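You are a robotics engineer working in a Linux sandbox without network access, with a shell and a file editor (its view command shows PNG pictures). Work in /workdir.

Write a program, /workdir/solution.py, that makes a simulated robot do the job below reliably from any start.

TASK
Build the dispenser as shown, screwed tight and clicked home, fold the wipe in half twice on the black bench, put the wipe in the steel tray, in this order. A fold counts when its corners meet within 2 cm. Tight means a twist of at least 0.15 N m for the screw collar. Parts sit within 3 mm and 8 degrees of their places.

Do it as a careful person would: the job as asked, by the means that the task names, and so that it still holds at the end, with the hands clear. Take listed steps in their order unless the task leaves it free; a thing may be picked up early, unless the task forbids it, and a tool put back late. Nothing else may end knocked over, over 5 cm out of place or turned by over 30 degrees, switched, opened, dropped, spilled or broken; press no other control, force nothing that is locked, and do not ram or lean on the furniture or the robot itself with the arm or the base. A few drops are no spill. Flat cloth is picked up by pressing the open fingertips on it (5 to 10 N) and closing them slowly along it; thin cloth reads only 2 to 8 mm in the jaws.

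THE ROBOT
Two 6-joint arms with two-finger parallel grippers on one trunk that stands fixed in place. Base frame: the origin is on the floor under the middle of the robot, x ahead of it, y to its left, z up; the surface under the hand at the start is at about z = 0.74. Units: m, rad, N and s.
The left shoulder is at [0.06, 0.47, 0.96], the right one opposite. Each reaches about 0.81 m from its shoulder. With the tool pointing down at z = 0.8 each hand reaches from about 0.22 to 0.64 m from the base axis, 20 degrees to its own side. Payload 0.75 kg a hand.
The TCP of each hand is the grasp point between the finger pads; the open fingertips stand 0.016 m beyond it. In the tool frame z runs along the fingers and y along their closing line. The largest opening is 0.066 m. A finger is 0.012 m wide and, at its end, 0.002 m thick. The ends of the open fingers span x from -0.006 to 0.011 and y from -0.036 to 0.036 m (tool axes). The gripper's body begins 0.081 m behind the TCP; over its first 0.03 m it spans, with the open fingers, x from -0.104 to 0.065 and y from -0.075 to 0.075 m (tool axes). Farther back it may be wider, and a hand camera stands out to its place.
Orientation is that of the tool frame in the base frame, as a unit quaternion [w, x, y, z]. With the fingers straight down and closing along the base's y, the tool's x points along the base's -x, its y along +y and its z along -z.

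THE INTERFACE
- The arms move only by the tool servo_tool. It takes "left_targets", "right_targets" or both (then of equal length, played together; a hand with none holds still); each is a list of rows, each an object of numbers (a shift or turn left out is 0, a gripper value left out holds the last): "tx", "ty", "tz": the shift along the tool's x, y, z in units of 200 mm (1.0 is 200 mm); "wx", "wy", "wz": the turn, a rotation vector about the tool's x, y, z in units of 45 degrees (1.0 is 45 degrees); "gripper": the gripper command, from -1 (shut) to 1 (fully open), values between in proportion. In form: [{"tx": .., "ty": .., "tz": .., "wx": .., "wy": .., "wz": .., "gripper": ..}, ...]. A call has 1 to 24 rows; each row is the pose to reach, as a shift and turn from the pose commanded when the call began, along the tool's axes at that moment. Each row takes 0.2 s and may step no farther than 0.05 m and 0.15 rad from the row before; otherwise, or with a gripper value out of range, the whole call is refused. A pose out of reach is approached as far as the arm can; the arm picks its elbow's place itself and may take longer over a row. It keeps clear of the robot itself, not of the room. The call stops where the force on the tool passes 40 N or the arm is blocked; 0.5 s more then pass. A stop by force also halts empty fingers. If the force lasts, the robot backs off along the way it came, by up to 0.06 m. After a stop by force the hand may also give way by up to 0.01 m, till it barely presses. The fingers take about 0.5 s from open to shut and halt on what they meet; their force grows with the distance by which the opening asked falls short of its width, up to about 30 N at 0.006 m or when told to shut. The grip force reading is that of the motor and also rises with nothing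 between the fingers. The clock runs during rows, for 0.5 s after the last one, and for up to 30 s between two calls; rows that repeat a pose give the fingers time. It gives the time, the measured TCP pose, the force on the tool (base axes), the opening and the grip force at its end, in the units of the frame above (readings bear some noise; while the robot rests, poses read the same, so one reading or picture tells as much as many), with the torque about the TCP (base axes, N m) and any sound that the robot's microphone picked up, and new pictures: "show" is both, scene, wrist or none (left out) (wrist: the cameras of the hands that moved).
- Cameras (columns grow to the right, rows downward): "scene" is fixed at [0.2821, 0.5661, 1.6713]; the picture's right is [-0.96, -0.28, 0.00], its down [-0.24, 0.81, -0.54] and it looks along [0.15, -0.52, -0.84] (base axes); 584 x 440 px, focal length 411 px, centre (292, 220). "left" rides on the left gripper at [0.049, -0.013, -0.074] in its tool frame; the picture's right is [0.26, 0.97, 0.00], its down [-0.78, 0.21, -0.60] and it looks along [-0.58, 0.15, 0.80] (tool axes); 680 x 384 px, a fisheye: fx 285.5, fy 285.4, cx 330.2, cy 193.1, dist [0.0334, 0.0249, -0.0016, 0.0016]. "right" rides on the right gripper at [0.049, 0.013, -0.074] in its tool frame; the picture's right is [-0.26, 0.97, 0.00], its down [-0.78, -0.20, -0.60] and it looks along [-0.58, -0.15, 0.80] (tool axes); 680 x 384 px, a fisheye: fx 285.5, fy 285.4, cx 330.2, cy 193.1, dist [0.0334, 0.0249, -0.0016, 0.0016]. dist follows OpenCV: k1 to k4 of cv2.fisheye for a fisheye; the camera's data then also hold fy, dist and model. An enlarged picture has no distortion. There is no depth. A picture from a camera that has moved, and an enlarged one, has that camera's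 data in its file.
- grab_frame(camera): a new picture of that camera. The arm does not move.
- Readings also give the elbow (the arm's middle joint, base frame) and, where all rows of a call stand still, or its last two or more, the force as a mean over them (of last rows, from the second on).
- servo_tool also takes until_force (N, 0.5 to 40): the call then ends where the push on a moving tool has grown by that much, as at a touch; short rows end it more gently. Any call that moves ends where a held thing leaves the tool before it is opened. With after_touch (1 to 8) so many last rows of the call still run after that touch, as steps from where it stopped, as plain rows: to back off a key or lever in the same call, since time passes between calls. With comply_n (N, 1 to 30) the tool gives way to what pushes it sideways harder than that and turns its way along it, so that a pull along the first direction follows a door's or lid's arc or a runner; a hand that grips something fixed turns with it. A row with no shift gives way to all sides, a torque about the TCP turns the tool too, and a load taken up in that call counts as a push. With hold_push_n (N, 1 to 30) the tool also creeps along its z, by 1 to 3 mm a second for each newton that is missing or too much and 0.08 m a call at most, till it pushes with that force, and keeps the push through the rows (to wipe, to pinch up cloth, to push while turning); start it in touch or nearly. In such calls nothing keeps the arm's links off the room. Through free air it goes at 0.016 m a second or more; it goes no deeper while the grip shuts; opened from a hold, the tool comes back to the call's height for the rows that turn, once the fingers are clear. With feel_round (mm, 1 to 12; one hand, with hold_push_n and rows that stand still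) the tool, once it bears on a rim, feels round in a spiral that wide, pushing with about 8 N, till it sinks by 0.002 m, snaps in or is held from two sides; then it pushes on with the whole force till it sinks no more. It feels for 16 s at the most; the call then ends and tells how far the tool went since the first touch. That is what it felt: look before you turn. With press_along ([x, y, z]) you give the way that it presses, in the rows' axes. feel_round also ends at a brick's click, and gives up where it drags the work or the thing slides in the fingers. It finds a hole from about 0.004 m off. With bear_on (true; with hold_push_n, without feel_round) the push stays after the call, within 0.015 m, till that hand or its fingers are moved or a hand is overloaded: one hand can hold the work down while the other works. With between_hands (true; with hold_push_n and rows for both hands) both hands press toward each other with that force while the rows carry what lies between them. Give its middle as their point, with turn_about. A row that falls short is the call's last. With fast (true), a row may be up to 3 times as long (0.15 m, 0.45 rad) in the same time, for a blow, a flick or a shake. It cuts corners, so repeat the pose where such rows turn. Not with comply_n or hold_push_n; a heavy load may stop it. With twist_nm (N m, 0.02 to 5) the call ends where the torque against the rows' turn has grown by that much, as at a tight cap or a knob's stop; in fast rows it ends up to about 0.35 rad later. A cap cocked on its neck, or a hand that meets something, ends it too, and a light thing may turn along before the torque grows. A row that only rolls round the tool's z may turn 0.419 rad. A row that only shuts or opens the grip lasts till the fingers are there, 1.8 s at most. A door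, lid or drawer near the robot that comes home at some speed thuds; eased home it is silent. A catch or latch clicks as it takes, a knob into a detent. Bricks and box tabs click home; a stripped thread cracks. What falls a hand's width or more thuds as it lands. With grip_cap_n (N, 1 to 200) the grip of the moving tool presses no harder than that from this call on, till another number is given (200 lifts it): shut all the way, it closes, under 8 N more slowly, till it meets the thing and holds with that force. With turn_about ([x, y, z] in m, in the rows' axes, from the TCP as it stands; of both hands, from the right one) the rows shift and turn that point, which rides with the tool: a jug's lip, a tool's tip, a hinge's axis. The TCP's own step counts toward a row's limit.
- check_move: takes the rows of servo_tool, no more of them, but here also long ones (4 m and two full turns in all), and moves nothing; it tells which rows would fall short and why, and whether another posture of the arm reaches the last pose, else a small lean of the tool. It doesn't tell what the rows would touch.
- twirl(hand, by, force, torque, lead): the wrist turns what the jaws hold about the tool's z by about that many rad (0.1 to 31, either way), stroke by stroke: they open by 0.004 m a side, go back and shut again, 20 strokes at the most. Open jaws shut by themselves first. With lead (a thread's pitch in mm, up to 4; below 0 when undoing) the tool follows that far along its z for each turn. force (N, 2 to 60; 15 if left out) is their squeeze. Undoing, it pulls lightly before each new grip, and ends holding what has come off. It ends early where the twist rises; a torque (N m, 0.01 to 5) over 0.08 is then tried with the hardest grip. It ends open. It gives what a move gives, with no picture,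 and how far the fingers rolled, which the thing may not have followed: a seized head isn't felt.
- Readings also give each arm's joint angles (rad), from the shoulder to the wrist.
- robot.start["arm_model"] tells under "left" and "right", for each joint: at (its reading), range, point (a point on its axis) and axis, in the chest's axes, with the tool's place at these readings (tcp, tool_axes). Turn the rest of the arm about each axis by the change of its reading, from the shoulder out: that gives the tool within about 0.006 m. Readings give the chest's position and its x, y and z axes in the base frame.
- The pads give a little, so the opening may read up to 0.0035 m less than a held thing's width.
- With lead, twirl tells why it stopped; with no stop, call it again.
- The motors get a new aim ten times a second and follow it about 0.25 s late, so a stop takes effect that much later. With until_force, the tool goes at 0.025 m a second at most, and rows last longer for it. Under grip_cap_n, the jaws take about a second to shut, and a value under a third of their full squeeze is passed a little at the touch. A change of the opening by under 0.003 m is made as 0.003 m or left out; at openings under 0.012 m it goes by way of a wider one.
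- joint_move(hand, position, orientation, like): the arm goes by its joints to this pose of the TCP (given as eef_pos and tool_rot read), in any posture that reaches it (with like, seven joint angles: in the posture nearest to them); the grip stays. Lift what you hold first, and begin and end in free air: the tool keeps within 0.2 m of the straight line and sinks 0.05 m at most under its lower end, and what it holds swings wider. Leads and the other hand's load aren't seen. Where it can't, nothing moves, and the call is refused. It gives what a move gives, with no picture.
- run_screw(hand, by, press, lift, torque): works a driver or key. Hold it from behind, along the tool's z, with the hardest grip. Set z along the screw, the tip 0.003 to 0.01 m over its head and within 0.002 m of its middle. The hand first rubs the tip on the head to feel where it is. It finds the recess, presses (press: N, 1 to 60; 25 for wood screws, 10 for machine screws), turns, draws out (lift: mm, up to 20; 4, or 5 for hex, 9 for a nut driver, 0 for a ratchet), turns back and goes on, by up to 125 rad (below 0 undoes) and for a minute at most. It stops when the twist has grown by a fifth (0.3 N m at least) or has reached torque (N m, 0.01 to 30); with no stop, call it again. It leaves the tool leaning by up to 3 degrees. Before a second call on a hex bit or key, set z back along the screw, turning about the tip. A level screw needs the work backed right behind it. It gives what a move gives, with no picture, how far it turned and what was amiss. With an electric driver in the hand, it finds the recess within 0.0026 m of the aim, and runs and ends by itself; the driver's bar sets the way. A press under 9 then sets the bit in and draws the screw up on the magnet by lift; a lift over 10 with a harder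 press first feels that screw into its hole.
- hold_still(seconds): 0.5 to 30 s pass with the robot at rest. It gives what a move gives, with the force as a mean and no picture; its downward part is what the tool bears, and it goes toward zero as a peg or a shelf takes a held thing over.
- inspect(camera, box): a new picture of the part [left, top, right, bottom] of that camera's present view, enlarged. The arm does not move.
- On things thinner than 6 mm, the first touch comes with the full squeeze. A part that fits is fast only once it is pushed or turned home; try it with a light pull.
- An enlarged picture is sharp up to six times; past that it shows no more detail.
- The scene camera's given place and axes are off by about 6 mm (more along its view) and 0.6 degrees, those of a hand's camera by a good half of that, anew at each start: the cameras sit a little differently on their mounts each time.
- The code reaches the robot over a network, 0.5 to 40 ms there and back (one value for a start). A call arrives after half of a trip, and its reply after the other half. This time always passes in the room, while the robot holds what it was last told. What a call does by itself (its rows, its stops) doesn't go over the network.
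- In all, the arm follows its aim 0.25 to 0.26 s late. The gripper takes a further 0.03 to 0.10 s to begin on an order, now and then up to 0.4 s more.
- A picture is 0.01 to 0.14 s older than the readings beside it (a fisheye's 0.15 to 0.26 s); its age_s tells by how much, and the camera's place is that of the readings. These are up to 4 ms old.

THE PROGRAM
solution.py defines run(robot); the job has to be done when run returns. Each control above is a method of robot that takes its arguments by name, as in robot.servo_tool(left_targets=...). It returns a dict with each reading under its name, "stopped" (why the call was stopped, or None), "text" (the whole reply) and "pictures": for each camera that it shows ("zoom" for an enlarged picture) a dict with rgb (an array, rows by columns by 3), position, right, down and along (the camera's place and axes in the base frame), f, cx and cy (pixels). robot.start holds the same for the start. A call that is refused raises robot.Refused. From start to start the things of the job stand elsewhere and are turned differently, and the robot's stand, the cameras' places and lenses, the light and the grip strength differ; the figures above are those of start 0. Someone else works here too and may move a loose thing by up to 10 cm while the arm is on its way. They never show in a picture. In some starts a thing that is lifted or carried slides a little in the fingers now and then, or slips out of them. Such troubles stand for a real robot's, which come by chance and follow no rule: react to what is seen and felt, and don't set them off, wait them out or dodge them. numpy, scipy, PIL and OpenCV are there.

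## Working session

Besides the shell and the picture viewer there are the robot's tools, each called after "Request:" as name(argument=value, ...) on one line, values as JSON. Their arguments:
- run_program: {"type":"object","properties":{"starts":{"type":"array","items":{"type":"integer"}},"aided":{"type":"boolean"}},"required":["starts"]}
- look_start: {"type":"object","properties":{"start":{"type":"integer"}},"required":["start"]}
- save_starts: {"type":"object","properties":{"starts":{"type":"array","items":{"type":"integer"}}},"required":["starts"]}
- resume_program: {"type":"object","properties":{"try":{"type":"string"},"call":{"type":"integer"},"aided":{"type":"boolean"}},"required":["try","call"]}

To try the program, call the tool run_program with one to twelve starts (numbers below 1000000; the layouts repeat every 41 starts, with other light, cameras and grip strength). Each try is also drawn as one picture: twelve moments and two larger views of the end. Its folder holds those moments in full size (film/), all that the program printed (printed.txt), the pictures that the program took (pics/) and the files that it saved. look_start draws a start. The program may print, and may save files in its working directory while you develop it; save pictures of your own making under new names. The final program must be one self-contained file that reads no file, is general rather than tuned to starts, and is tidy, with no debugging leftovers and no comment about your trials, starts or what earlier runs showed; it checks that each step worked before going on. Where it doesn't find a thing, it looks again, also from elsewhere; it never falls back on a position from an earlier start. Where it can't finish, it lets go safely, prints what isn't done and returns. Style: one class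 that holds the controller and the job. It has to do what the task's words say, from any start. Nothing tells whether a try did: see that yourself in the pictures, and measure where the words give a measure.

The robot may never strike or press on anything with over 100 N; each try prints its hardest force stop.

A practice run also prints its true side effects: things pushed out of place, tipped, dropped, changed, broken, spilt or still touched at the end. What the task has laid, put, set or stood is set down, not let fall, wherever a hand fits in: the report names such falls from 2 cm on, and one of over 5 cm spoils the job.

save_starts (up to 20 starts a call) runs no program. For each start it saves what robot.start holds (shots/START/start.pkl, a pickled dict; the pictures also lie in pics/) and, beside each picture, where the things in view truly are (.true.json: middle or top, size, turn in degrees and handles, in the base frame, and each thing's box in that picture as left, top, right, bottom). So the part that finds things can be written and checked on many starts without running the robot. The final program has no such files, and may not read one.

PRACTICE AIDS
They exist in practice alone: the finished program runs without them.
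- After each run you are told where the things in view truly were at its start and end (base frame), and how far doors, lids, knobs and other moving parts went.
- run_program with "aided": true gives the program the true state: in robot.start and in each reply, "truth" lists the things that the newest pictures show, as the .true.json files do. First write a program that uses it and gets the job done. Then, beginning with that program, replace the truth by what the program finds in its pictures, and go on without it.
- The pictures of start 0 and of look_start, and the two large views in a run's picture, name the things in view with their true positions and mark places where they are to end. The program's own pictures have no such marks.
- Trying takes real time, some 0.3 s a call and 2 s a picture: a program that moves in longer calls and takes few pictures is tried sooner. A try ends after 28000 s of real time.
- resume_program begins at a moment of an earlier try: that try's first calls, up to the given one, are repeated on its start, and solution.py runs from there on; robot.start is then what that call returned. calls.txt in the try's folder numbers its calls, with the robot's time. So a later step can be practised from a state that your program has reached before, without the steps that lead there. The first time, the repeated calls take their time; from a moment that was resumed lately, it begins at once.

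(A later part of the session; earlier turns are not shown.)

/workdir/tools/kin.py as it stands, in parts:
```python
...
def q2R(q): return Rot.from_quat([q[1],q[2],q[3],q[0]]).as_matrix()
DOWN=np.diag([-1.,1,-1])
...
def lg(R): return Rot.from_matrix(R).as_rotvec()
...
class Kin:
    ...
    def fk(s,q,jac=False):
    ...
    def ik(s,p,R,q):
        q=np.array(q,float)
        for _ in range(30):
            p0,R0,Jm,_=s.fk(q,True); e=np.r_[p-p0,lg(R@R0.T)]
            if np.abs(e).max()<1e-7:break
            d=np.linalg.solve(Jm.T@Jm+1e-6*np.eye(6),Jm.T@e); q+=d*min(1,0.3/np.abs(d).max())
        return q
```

View /workdir/tmp/a.png

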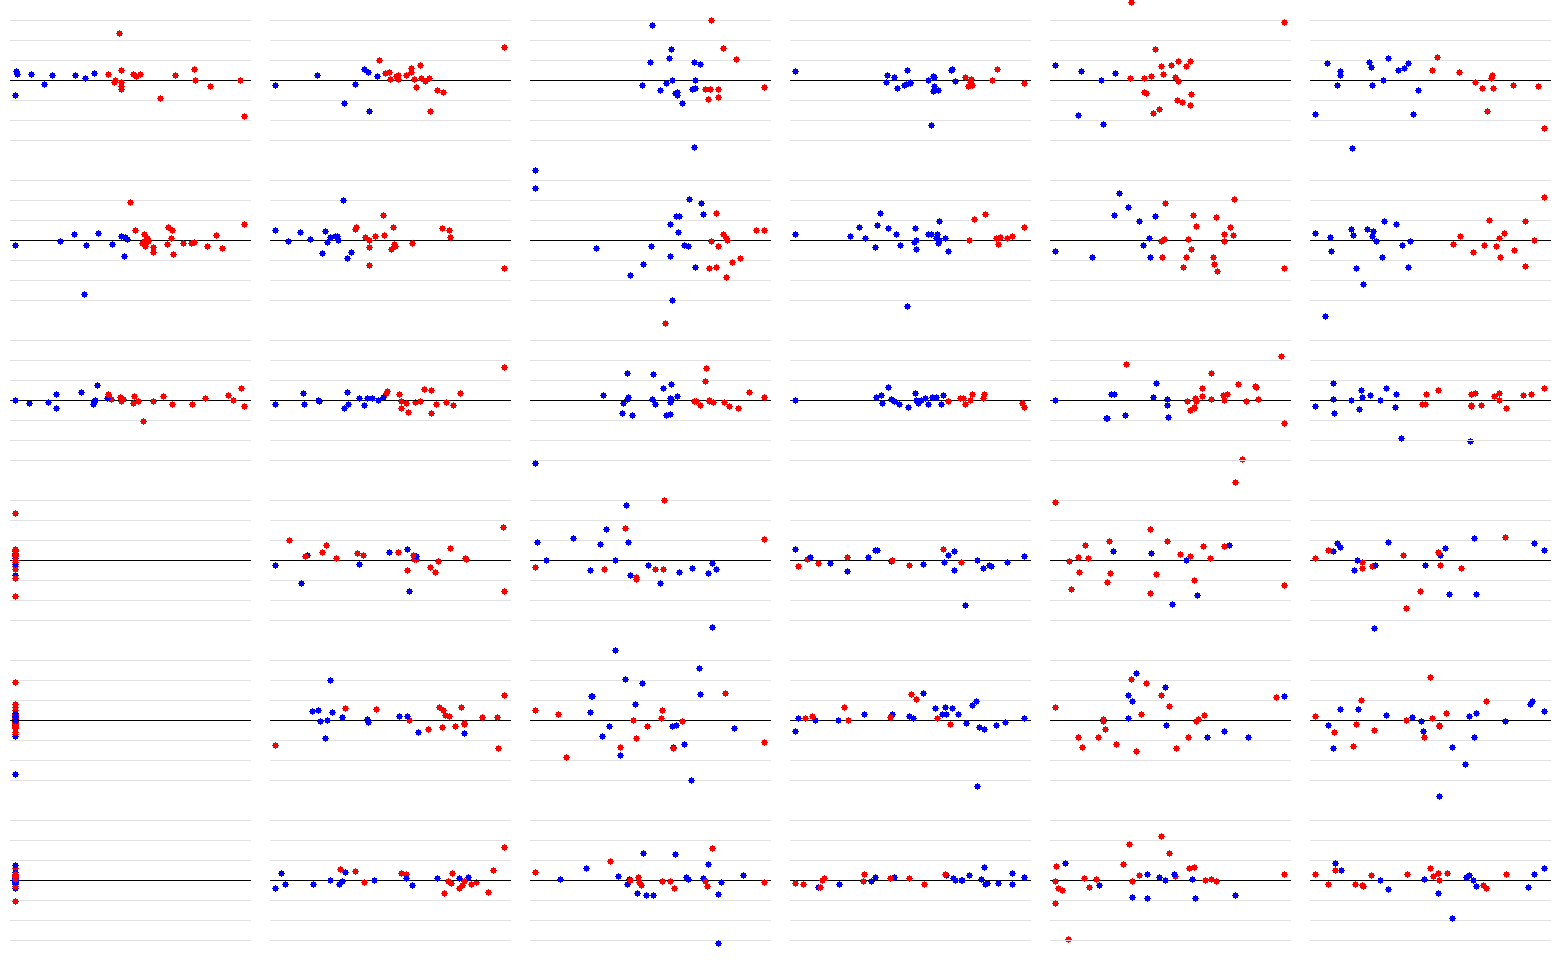

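```bash
cd /workdir; cat > tmp/an6.py <<'EOF'
import sys,pickle; sys.path.insert(0,'tools')
from kin import *
for d in['003_start0','004_start41','006_start8','006_start11']:
  st=pickle.load(open('shots/0/start.pkl' if d[2]=='3' else f'runs/{d}/start.pkl','rb'))
  K=Kin(st['arm_model']['left'],np.array([0,0,0.96]))
  L=pickle.load(open(f'runs/{d}/log.pkl','rb'))
  E=[];A=[];B=[];C=[];S=[];cr=[];prev=None
  for e in L[1:]:
    if e['h']!='left':continue
    r=e['r'];q=np.array(r['left_joint angles'])[J]
    qr=K.ik(np.array(r['left_eef_pos']),q2R(r['left_tool_rot']),q);qc=K.ik(e['p'],e['R'],q)
    p,R,Jm,P=K.fk(q,True);F=np.array(r['left_contact_force']);T=np.array(r['left_ft_torque'])
    if prev is not None:
      dd=np.r_[e['p']-prev['p'],lg(e['R']@prev['R'].T)];S.append(np.linalg.solve(Jm,dd))
      E.append((qc-qr)*1000);A.append(Jm[:3].T@F);B.append(Jm[3:].T@T);C.append(np.cross(Jm[3:].T,P[4]-P)@F)
    prev=e
    if 'r0' in e: cr.append(np.array(r['left_eef_pos'])-e['r0']['left_eef_pos'])
  E,A,B,C,S=map(np.array,(E,A,B,C,S))
  if d[2]=='3':E,A,B,C,S=[x[:144] for x in(E,A,B,C,S)]
  print(d,np.std(cr,0)*1000 if cr else '')
  for j in range(6):
    o=''
    for X in(np.c_[A[:,j],B[:,j]],np.sign(S[:,j])):
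        X=np.c_[X,np.ones(len(E))];x=np.linalg.lstsq(X,E[:,j],rcond=None)[0];o+=' %s res %.1f |'%(np.round(x,1),np.std(E[:,j]-X@x))
    print(j+1,'std %.1f'%E[:,j].std(),o)
EOF
python3 tmp/an6.py
cat > tmp/an7.py <<'EOF'
import sys,pickle; sys.path.insert(0,'tools')
from kin import *
sk=lambda v:np.cross(v,-np.eye(3))
for n,d in enumerate(['004_start0','004_start41','004_start82','006_start8','006_start11','006_start15']):
  st=pickle.load(open(f'runs/{d}/start.pkl','rb'))
  K=Kin(st['arm_model']['left'],np.array([0,0,0.96]))
  L=pickle.load(open(f'runs/{d}/ba.pkl','rb'));rows=[]
  for e in L:
    if e['cnt']<40:continue
    p,R,Jm,P=K.fk(e['q'],True)
    err=np.r_[e['pt']-e['p'],lg(e['Rt']@e['R'].T)]
    Z=np.zeros((3,3));M=np.block([[R,Z],[Z,R]])[:,:5];c=p-[0.06,0.47,0.96]
    B=np.block([[np.eye(3),-sk(c)[:,:2],(p-[.45,.33,.75])[:,None]],[Z,np.eye(3)[:,:2],Z[:,:1]]])
    A=Jm[3:].T; masses=[(2,(P[1]+P[2])/2,0.8),(3,(P[2]+P[4])/2,0.75),(6,p-R[:,2]*0.12,0.8)]
    g=np.array([sum(m*A[j]@np.cross(c-P[j],[0,0,-9.81]) for k,c,m in masses if j<k) for j in range(6)])
    u=lambda v:np.r_[v/np.linalg.norm(v),0,0,0]
    Lk=np.array([u(P[2]-P[1]),u(P[4]-P[2]),u(A[1]),u(np.cross(A[1],[0,0,1]))]).T
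    # weight: position error at the looked-at point
    Wm=np.block([[np.eye(3),-sk(R@[-0.1,0.02,0.2])],[Z,np.eye(3)*.2]])*1000
    rows.append([Wm@x for x in(err,Jm,M,B,(Jm*g)[:,1:5],np.vstack([Jm[:3],0*Jm[:3]])[:,3:5],Lk,Jm*(e['q']-[0.5,.3,1.5,0,1.4,.5]))])
  print(d)
  for name,sel in[('base',[1,2,3]),('grav',[1,2,3,4]),('possep',[1,2,3,5]),('links',[1,2,3,6]),('gain',[1,2,3,7])]:
    A=np.vstack([np.hstack([r[k] for k in sel]) for r in rows]);b=np.concatenate([r[0] for r in rows]);w=np.ones(len(b))
    for _ in range(5):
        x=np.linalg.solve(A.T@(A*w[:,None])+np.eye(A.shape[1])*200,A.T@(b*w));res=b-A@x;w=1/(1+(res/1.)**2)
    print(name,np.round(np.mean(np.minimum(np.abs(res.reshape(-1,6)),1.5),0)*1.25,2),np.round(x*1000).astype(int))
EOF
python3 tmp/an7.py
```

```text
003_start0 
1 std 5.0  [-2.  45.5 -0.8] res 1.6 | [ 2.9 -2.2] res 4.0 |
2 std 8.5  [ -3.  -48.5  -2.9] res 8.1 | [ 5.  -3.6] res 6.9 |
3 std 7.8  [-2.5 15.2  1.3] res 3.2 | [5.6 1.5] res 5.4 |
4 std 1.1  [-0.5 -0.3 -0.8] res 1.1 | [ 0.  -0.8] res 1.1 |
5 std 2.3  [ -0.1 -16.8  -1.5] res 1.9 | [ 1.4 -1.6] res 1.8 |
6 std 4.6  [311.7 -47.2  -1.2] res 1.7 | [ 2.4 -2.5] res 3.9 |
004_start41 [0.5461 0.6597 0.3007]
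1 std 5.2  [-2.5  5.   0.7] res 4.9 | [3.7 0.3] res 3.7 |
2 std 9.0  [ 2.2 -6.7 -5. ] res 8.8 | [ 6.1 -4.4] res 6.8 |
3 std 8.8  [ -1.9 -10.   -2.4] res 7.1 | [ 6.1 -2. ] res 6.5 |
4 std 5.1  [-3.8  2.5 -4.9] res 5.0 | [-0.1 -4.6] res 5.1 |
5 std 4.5  [-0.8 -8.5  1.1] res 4.3 | [1.1 0.8] res 4.4 |
6 std 7.6  [-910.6  -61.7    0.6] res 4.4 | [5.9 0.7] res 5.0 |
006_start8 [0.5142 0.4805 0.2528]
1 std 4.7  [-3.5 -3.   0.7] res 4.1 | [3.5 0.4] res 3.2 |
2 std 8.1  [  0.9 -23.6  -3.2] res 7.5 | [ 6.6 -4.1] res 5.2 |
3 std 8.5  [-2.2 18.5 -0. ] res 4.7 | [ 7.5 -1.2] res 4.6 |
4 std 6.3  [ 5.1  4.4 -5.2] res 6.2 | [ 0.2 -5. ] res 6.3 |
5 std 4.2  [ -0.8 -22.2   0. ] res 3.5 | [ 2.1 -0.2] res 3.7 |
6 std 7.3  [-2109.8   -54.9     1.6] res 5.3 | [4.7 2. ] res 5.5 |
006_start11 [0.4563 0.4242 0.3446]
1 std 5.2  [-2.5 -6.7  2.1] res 5.0 | [3.1 1.7] res 4.2 |
2 std 9.1  [  1.9 -17.4  -5.3] res 8.7 | [ 5.5 -5.7] res 7.3 |
3 std 8.9  [ -1.9 -11.8   0.6] res 7.5 | [5.1 0.5] res 7.2 |
4 std 6.8  [-2.6 17.7 -9.5] res 6.6 | [-1.1 -9.4] res 6.7 |
5 std 4.3  [-0.6 -4.6 -0.2] res 4.1 | [ 0.3 -0.3] res 4.2 |
6 std 8.0  [-1439.6   -60.6     3.1] res 5.8 | [4.6 3.7] res 6.5 |
004_start0
base [0.38 0.28 0.54 0.43 0.42 0.24] [  1   1  -1  -4  -6  28   3   3  -4   0  -2  -2   4   2 -23   4   4]
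grav [0.38 0.27 0.55 0.42 0.41 0.24] [  1   4  -3  -4  -6  28   3   3  -3   0  -2  -2   5   2 -23   3   4   0   1   2   0]
possep [0.37 0.29 0.53 0.43 0.41 0.24] [  2   1   0  -2  -6  29   3   2  -4   0  -2  -2   5   2 -22   3   4  -3  -1]
links [0.37 0.27 0.54 0.43 0.42 0.24] [  1   1  -1  -3  -6  29   3   3  -3   0  -2  -3   5   2 -22   4   2   1   1   1   0]
gain [0.37 0.27 0.55 0.4  0.41 0.16] [  1   2  -3  -4  -5  28   3   3  -4   0  -2  -2   5   2 -23   4   2   1   1   2   0   1   1]
004_start41
base [0.29 0.38 0.41 0.3  0.34 0.31] [ -1   2  -1  -5  -6  16   2   1  -5  -9   1   1   4   2 -28   6   2]
grav [0.29 0.36 0.41 0.28 0.34 0.31] [ -1   4  -3  -5  -7  16   2   1  -5  -9   1   1   4   3 -29   5   3   0   1   4   0]
possep [0.29 0.37 0.42 0.3  0.35 0.31] [ -1   2   0  -4  -6  16   2   1  -5  -9   1   1   4   2 -28   6   2   0  -2]
links [0.27 0.37 0.41 0.3  0.34 0.31] [ -1   2  -1  -4  -6  16   2   1  -5  -9   1   0   4   3 -28   6   0   1   0   0   1]
gain [0.27 0.36 0.42 0.28 0.33 0.2 ] [ -1   3   0  -5  -7  16   2   1  -5  -9   1   1   4   3 -29   5   3   0   0  -1  -1   0   1]
004_start82
base [0.45 0.41 0.66 0.26 0.41 0.15] [ -2   1  -1  -3  -6  22  -2  -1   3   0   1  -1   2   1 -21   3   5]
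grav [0.49 0.36 0.63 0.25 0.41 0.16] [ -1   3   2  -3  -7  22  -2  -1   3   0   1  -1   2   2 -22   2   5   0  -1   4   1]
possep [0.47 0.41 0.6  0.26 0.41 0.15] [  0   0   1  -2  -6  23  -2  -1   3   1   1  -2   2   2 -20   3   5  -3  -3]
links [0.47 0.42 0.57 0.25 0.41 0.15] [  0   1   0  -2  -6  23  -2  -1   3   0   1  -2   2   2 -21   3   3   0   2   1  -1]
gain [0.43 0.34 0.64 0.25 0.41 0.18] [ -1   1   0  -3  -4  22  -2  -1   4   0   1  -1   2   2 -22   1   3   4   3   2  -3   0   1]
006_start8
base [0.45 0.45 0.82 0.31 0.56 0.2 ] [-13  -6  -7  44  28 -52  -4  -1   3   6  -2   3   1   1   0   8  -1]
grav [0.44 0.43 0.81 0.31 0.57 0.2 ] [-13  -8  -2  44  28 -52  -4  -1   2   6  -2   3   1   0   0   9   0   0  -2  -1  -2]
possep [0.4  0.46 0.74 0.31 0.56 0.22] [-11  -9  -5  45  28 -51  -5  -1   4   7  -2   3   2   2   1   8  -1  -4  -7]
links [0.38 0.48 0.82 0.31 0.56 0.2 ] [-13  -8  -6  44  28 -52  -5  -1   3   6  -2   3   1   2   0   8   0  -1   2   0  -1]
gain [0.42 0.43 0.82 0.32 0.55 0.21] [-12  -9  -2  44  26 -51  -5  -1   3   7  -2   4   1   1  -1   7   3   0  -2  -4  -2  -1   0]
006_start11
base [0.52 0.55 0.86 0.24 0.67 0.36] [-13  -1  -5  48 -38  41  -5  -4   2   3   1 -11   5  -2  -8  -7  -1]
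grav [0.48 0.53 0.84 0.25 0.67 0.38] [-13   1  -4  48 -39  42  -5  -4   3   3   1 -11   5  -1 -10  -9  -1   0   0   7   1]
possep [0.52 0.56 0.82 0.25 0.67 0.38] [-12  -2  -5  49 -38  42  -5  -4   3   3   1 -11   5  -2  -7  -7  -2  -3  -3]
links [0.52 0.55 0.85 0.24 0.67 0.36] [-13  -1  -6  48 -38  41  -5  -4   1   3   1  -9   4  -3  -8  -7   3  -1  -1   0   0]
gain [0.45 0.56 0.85 0.24 0.65 0.32] [-14   0  -7  48 -36  42  -5  -4   3   3   1 -11   4  -1  -9  -8  -4   4   4   4  -3   2   0]
006_start15
base [0.29 0.31 0.37 0.16 0.27 0.19] [ 11  -3   4 -35  21  21  -5   2   6  -7   2   6  -2   2   6   2   1]
grav [0.31 0.3  0.34 0.16 0.28 0.19] [ 11  -2   8 -35  21  21  -5   2   6  -7   2   6  -2   3   5   0   1   0  -1   4   3]
possep [0.3  0.3  0.37 0.16 0.27 0.19] [ 11  -3   5 -35  21  21  -5   2   6  -7   2   6  -2   2   6   2   1   1  -2]
links [0.3  0.31 0.34 0.16 0.28 0.19] [ 11  -2   3 -35  21  20  -5   2   6  -7   2   6  -2   3   6   2   0   0   2   0  -2]
gain [0.3  0.31 0.37 0.14 0.26 0.15] [ 11  -2   6 -35  19  21  -5   2   6  -7   2   6  -2   2   6   1   3  -1  -1  -1  -1  -1   0]
```

```bash
cd /workdir; cat > solution.py <<'EOF'
import numpy as np, pickle, time
from scipy.spatial.transform import Rotation as Rot
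np.set_printoptions(precision=1,suppress=True,linewidth=200)
exec(open('/workdir/tools/kin.py').read()) if False else None
EOF
sed -n '4,$p' tools/kin.py >> solution.py; cat >> solution.py <<'EOF'
def run(robot):
    s=robot.start; log=[];h='left'
    K=Kin(s['arm_model']['left'],np.array([0,0,0.96]))
    def qr(r): return K.ik(np.array(r['left_eef_pos']),q2R(r['left_tool_rot']),np.array(r['left_joint angles'])[J])
    r=robot.joint_move(hand='left',position=[0.45,0.25,0.95],orientation=[0,0,1,0]);print(r['text'][:300])
    C=[np.array([0.45,0.25,0.95]),DOWN];S=dict(q=qr(r));S['qc']=K.ik(*C,S['q']);print((S['qc']-S['q'])*1000)
    def path(qs,tag,**kw):
        rows=[]
        for q in qs:
            p,R=K.fk(q);rows.append(dict(zip(('tx','ty','tz','wx','wy','wz'),map(float,np.r_[C[1].T@(p-C[0])/0.2,lg(C[1].T@R)/(np.pi/4)]))))
        r=robot.servo_tool(left_targets=rows,**kw);C[:]=p,R;q0=S['q'];S['q']=qr(r);S['qc']=qs[-1]
        log.append(dict(tag=tag,qs=np.array(qs),q0=q0,q=S['q'],r=r));return r
    def hold(t):
        r=robot.hold_still(seconds=t);q0=S['q'];S['q']=qr(r);log.append(dict(tag='hold',qs=np.array([S['qc']]),q0=q0,q=S['q'],r=r))
    rng=np.random.default_rng(1);q00=S['qc'].copy()
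    band=np.array([7,13,11,5,3,8])*1e-3;mid=np.array([0,-4,0,0,0,0])*1e-3
    for i in range(14):
        qt=q00+rng.uniform(-1,1,6)*[.2,.15,.2,.3,.3,.6];q0=S['qc']
        path([q0+(qt-q0)*(1-(1-u)**2) for u in np.arange(1,21)/20],'long');e=(S['qc']-S['q'])*1000
        hold(1);e2=(S['qc']-S['q'])*1000
        if i<4:hold(5)
        print('long',np.sign(qt-q0),e,e2,(S['qc']-S['q'])*1000 if i<4 else '')
        for rep in range(2):
            p,R=K.fk(S['q']);p=p+rng.normal(0,1,3)*[0.002,0.008][rep];qt=K.ik(p,R,S['q']);o=[]
            for k in range(5):
                d=qt-S['q']
                if i%2==0:
                    qc=qt+mid+band*np.clip(d/0.0015,-1,1);q0=S['qc']
                    path([q0+(qc-q0)*u for u in(0.6,0.9,1)]+[qc,qt+mid],'settleA')
                else:
                    e=S['qc']-S['q']-mid;sg=np.sign(d)
                    e=np.where(np.abs(d)>0.0012,sg*np.maximum(e*sg,band*0.8),e)
                    qc=S['q']+d+mid+e;q0=S['qc']
                    path([q0+(qc-q0)*u for u in(0.6,0.9,1)],'settleB')
                o.append(np.round((K.fk(S['q'])[0]-p)*1000,1))
            hold(1);o.append(np.round((K.fk(S['q'])[0]-p)*1000,1))
            print('  ','AB'[i%2],*o)
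    pickle.dump(log,open('log.pkl','wb'))
EOF
```

```text
(no output)
```

Request:
run_program(starts=[8], aided=true)

```text
start 8: the program ran to its end; ended at 335 s after 201 calls; force stops 0; side effects: none; picture: runs/007_start8/film.png
truly, at the start (base frame, m): dispenser bottle middle [0.318, 0.523, 0.783], turned 151.0 degrees; dispenser pump middle [0.603, 0.219, 0.752], turned 102.0 degrees; travel lock sleeve middle [0.605, 0.166, 0.752], turned 161.0 degrees; screw collar middle [0.308, 0.219, 0.747], turned 142.0 degrees; pump dish middle [0.623, 0.351, 0.75], turned -85.0 degrees; dust cover middle [0.41, 0.448, 0.747], turned 9.0 degrees; wipe middle [0.386, 0.023, 0.74], its own corners [[0.211, 0.16, 0.741], [0.248, -0.14, 0.741], [0.551, -0.109, 0.741], [0.513, 0.192, 0.741]], 100% lying open; black bench top [0.552, 0.05, 0.74], turned -90.0 degrees; tray top [0.41, -0.285, 0.744], turned -90.0 degrees; steel tray middle [0.41, -0.285, 0.751], turned -90.0 degrees; pump stand middle [0.535, 0.44, 0.779], turned -90.0 degrees
truly, at the end (base frame, m): dispenser bottle middle [0.318, 0.523, 0.783], turned 151.0 degrees; dispenser pump middle [0.603, 0.219, 0.752], turned 102.0 degrees; travel lock sleeve middle [0.605, 0.166, 0.752], turned 161.0 degrees; screw collar middle [0.308, 0.219, 0.747], turned 142.0 degrees; pump dish middle [0.623, 0.351, 0.75], turned -85.0 degrees; dust cover middle [0.41, 0.448, 0.747], turned 9.0 degrees; wipe middle [0.386, 0.023, 0.74], its own corners [[0.211, 0.16, 0.741], [0.248, -0.14, 0.741], [0.551, -0.109, 0.741], [0.513, 0.192, 0.741]], 100% lying open; black bench top [0.552, 0.05, 0.74], turned -90.0 degrees; tray top [0.41, -0.285, 0.744], turned -90.0 degrees; pump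 stand middle [0.535, 0.44, 0.779], turned -90.0 degrees; steel tray middle [0.41, -0.285, 0.751], turned -90.0 degrees; dispenser leaflet middle [0.79, 0.219, 0.873], turned -90.0 degrees
] [  9.5  -4.9 -15.3  -9.2  -0.2  12.5] 
   A [-3.4  1.4 -6.3] [-0.1  1.1 -3.7] [-1.  -0.4 -3.8] [-1.6  0.8 -3.4] [-0.4  0.2 -3.7] [-0.5  0.3 -3.9]
   A [-2.6  3.1 -8.6] [-1.7  1.1 -6.6] [-1.2  1.6 -5.8] [-0.9  0.4 -6.3] [-1.1  1.1 -5.7] [-1.2  1.2 -5.8]
long [-1. -1.  1.  1. -1. -1.] [ -5.3 -28.   -1.5  -0.3  -5.3  -3.2] [ -5.  -27.4  -2.4  -0.3  -5.   -3.1] 
   B [ 0.5  0.3 -0.4] [-0.7  0.9 -0.4] [-1.6  1.4 -1.3] [-1.7  2.1 -7.1] [-0.9 -0.8 -3.2] [-0.7 -1.1 -2.8]
   B [-1.2  0.9 -2.9] [-0.4 -0.2  0.3] [-1.5  0.7 -0.8] [-2.   1.  -7.5] [ 0.1  0.7 -5.7] [ 0.4  0.7 -5.2]
long [-1.  1. -1.  1.  1.  1.] [ -4.6  -8.3 -15.6   3.6   1.    7.3] [ -4.4  -8.9 -14.4   3.7   0.3   7.4] 
   A [-2.3  1.  -7.9] [-0.5  0.4 -7.4] [-1.2  0.8 -7.2] [-1.   0.5 -7.4] [-1.3  0.7 -7.6] [-2.3  1.3 -7.2]
   A [-1.4  2.1 -8.7] [-1.4  0.3 -7.7] [-0.8  1.  -7.1] [-2.   0.8 -7. ] [-1.1  0.  -6.7] [-1.3  0.2 -6.8]
long [ 1. -1. -1. -1. -1.  1.] [  8.2 -31.9 -13.   -7.8  -9.1   6.8] [  7.8 -31.1 -12.7  -7.5  -7.2   6.1] 
   B [-0.5  1.  -6.5] [-0.7 -0.3 -6. ] [ 0.6 -0.4 -2.6] [ 0.5 -0.4  1.7] [ -2.    1.  -10.7] [ -2.    1.2 -11.2]
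   B [ -1.6   2.3 -10.8] [-2.1  1.5 -3.9] [ 0.2 -0.3  1.6] [-1.4  1.1 -8.8] [-3.3  0.4 -8.7] [-3.2  0.2 -8.2]
long [-1.  1.  1.  1.  1. -1.] [-5.7 -5.6  0.1  2.5  3.5 -5.4] [-6.4 -5.8 -0.9  4.3  3.8 -6.7] 
   A [-0.8  0.2 -1.9] [-0.4  1.1 -2.5] [-2.   1.4 -2.4] [-1.3  0.6 -2.2] [-1.5  1.3 -2.3] [-1.5  1.3 -2.5]
   A [-3.1  1.8 -5.9] [-1.4  0.7 -3.4] [-1.   0.7 -3.7] [-2.2  1.3 -3.5] [-2.1  0.7 -3.6] [-2.2  0.8 -3.6]
long [ 1. -1.  1.  1.  1.  1.] [  6.2 -27.8  -3.2   3.9   0.3   2. ] [  5.9 -27.1  -3.7   3.8   0.1   1.7] 
   B [-2.1  1.7 -1.3] [-3.5  2.5 -6. ] [-0.7  0.2 -2.7] [-1.4  1.5 -3.5] [-0.6  2.1 -1.7] [-0.5  1.9 -1.4]
   B [-2.4  1.5 -2.1] [-2.7  3.1 -5.6] [-0.3  0.5 -3.5] [-1.1  2.5 -3.2] [-2.2  1.2 -2.2] [-2.   0.9 -1.8]
long [-1.  1. -1.  1. -1. -1.] [ -5.6  -8.  -17.6   0.7  -2.3  -7.8] [ -4.5  -8.3 -17.   -1.3  -2.1  -8.2] 
   A [-3.3  1.7 -7.7] [-2.8  1.6 -6.3] [-1.1  0.6 -5.8] [-1.   0.4 -4.3] [-1.1  0.3 -5.2] [-1.1  0.4 -5.7]
   A [-3.7  1.6 -8. ] [-1.9  1.4 -5.3] [-1.4  1.2 -4.9] [-0.5  0.7 -4.9] [-0.8  0.8 -4.8] [-1.3  1.4 -5. ]
long [-1.  1. -1.  1.  1.  1.] [ -5.7  -6.2 -18.    2.7   1.7   4.7] [ -5.5  -6.7 -16.9   2.8   1.    4.6] 
   B [ 0.5  0.4 -0.5] [ 0.1 -0.   0.3] [-3.1  0.6 -4.5] [-3.8  1.5 -3.3] [1.1 0.4 1. ] [1.3 0.2 1.1]
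   B [-0.9  1.8 -3.5] [ 0.5 -0.  -1.4] [-1.9  0.9 -4.5] [-1.7  1.6 -2.1] [ 0.1  1.8 -5.7] [ 0.5  1.5 -5.8]
```

```bash
cd /workdir; head -22 runs/007_start8/printed.txt
```

```text
clock: 1.2
left_eef_pos: [0.4436, 0.2515, 0.9417]
left_tool_rot: [-0.013, -0.001, 1.0, 0.006]
left_contact_force: [-10.2, 5.4, -1.8]
left_ft_torque: [0.0, 0.11, 0.12]
left_grip_width: 0.066
left_gripper_force: 0.0
left_joint angles: [0.517, 0.347, 0.0, 1.494, 0.002, 1.33, 0.517]
left_elbow: [0.1981,
[ -3.1  -5.3 -20.8  -2.5  -2.5  -4.4]
long [ 1.  1. -1.  1. -1. -1.] [  2.   -6.  -19.8   9.1  -1.   -6.6] [  1.9  -6.8 -17.8   9.2  -2.1  -7.1] [  2.   -8.5 -13.9   7.4  -3.7  -4.9]
   A [-2.6  1.  -6.3] [-1.2  1.2 -5.5] [-1.3  0.6 -5.1] [-2.1  1.1 -6. ] [-1.1  0.6 -5.9] [-1.4  0.7 -6.1]
   A [ -0.5   2.4 -10.9] [-0.7  1.1 -9.6] [-1.   1.1 -9.7] [-1.7  1.2 -9.3] [-2.   1.4 -9.1] [-2.1  1.5 -9.1]
long [-1. -1.  1. -1. -1. -1.] [ -3.9 -33.8  -3.1  -7.3  -5.6   0.7] [ -3.4 -33.7  -2.7  -7.4  -6.1   1.2] [ -3.  -32.   -3.3  -6.6  -5.4   1.3]
   B [-1.2  2.3 -4.2] [-3.5  0.9 -3.8] [ 0.3 -1.   1.3] [-1.8  1.4 -3.1] [-3.4  1.5 -2.7] [-2.9  1.3 -2.2]
   B [-3.7  0.5 -3.9] [-2.3  1.5 -1.7] [-0.2  1.2 -7. ] [ 0.6  0.5 -5.6] [-2.5 -0.2 -5.2] [-2.8 -0.2 -5.2]
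long [ 1.  1.  1. -1.  1.  1.] [  4.9 -23.2  -0.1   3.6  -4.7   2.5] [  4.6 -22.9  -1.1   3.6  -4.1   2.1] [  4.3 -21.6  -5.    1.1   1.5   2.3]
   A [-2.6  1.5 -6.6] [-1.7  0.8 -3.8] [-1.8  0.9 -3.7] [-1.4  0.6 -3.7] [-0.9  0.9 -3.6] [-1.1  1.  -3.8]
   A [-2.4  2.6 -9.9] [-1.6  1.5 -7.3] [-2.   1.1 -6.4] [-1.7  1.2 -6.2] [-1.7  0.9 -6.8] [-1.9  1.7 -6.9]
long [-1. -1. -1. -1.  1. -1.] [ -5.4 -26.4 -18.3  -6.7   7.    0.6] [ -5.  -26.5 -16.7  -6.8   5.7   1.4] [ -3.2 -24.5 -15.8  -7.    6.1   3.6]
   B [-1.3  1.2 -2.4] [-2.6  0.  -2.4] [-0.2 -0.5 -0.4] [ 0.1 -0.7  0.2] [0.2 0.4 0.5] [0.4 0.5 0.9]
   B [-1.5  0.9 -3.3] [-1.4  0.7 -1.9] [-1.3  0.4 -1.4] [-0.  -0.9  1.2] [-1.7  0.2 -2. ] [-1.9  0.3 -2. ]
```

```bash
cd /workdir; cat > tmp/an8.py <<'EOF'
import sys,pickle,cv2; sys.path.insert(0,'tools')
from kin import *
L=pickle.load(open('runs/007_start8/log.pkl','rb'))
im=np.full((6*170,1600,3),255,np.uint8)
idx=[i for i,e in enumerate(L) if e['tag']=='long'][1::2]
x=0
for i0 in idx:
    seq=[L[i0]]
    for e in L[i0+1:]:
        if e['tag']=='long':break
        seq.append(e)
    for j in range(6):
        y0=j*170+70
        for y in(-30,-20,-10,0,10):cv2.line(im,(x,y0-y*3),(x+len(seq)*16,y0-y*3),(220,220,220) if y else(100,100,100))
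        E=np.array([(e['qs'][-1]-e['q'])[j] for e in seq])*1000;D=np.array([(e['q']-e['q0'])[j] for e in seq])*1000
        for k in range(len(seq)):cv2.line(im,(x+k*16+8,y0),(x+k*16+8,int(y0-np.clip(D[k],-20,20)*3)),(0,170,0) if seq[k]['tag']!='hold' else (0,170,255),3)
        cv2.polylines(im,[np.c_[x+np.arange(len(seq))*16+8,y0-E*3].astype(np.int32)],False,(255,0,0),1,cv2.LINE_AA)
    x+=len(seq)*16+12
cv2.imwrite('tmp/a.png',im)
EOF
python3 tmp/an8.py
```

```text
(no output)
```

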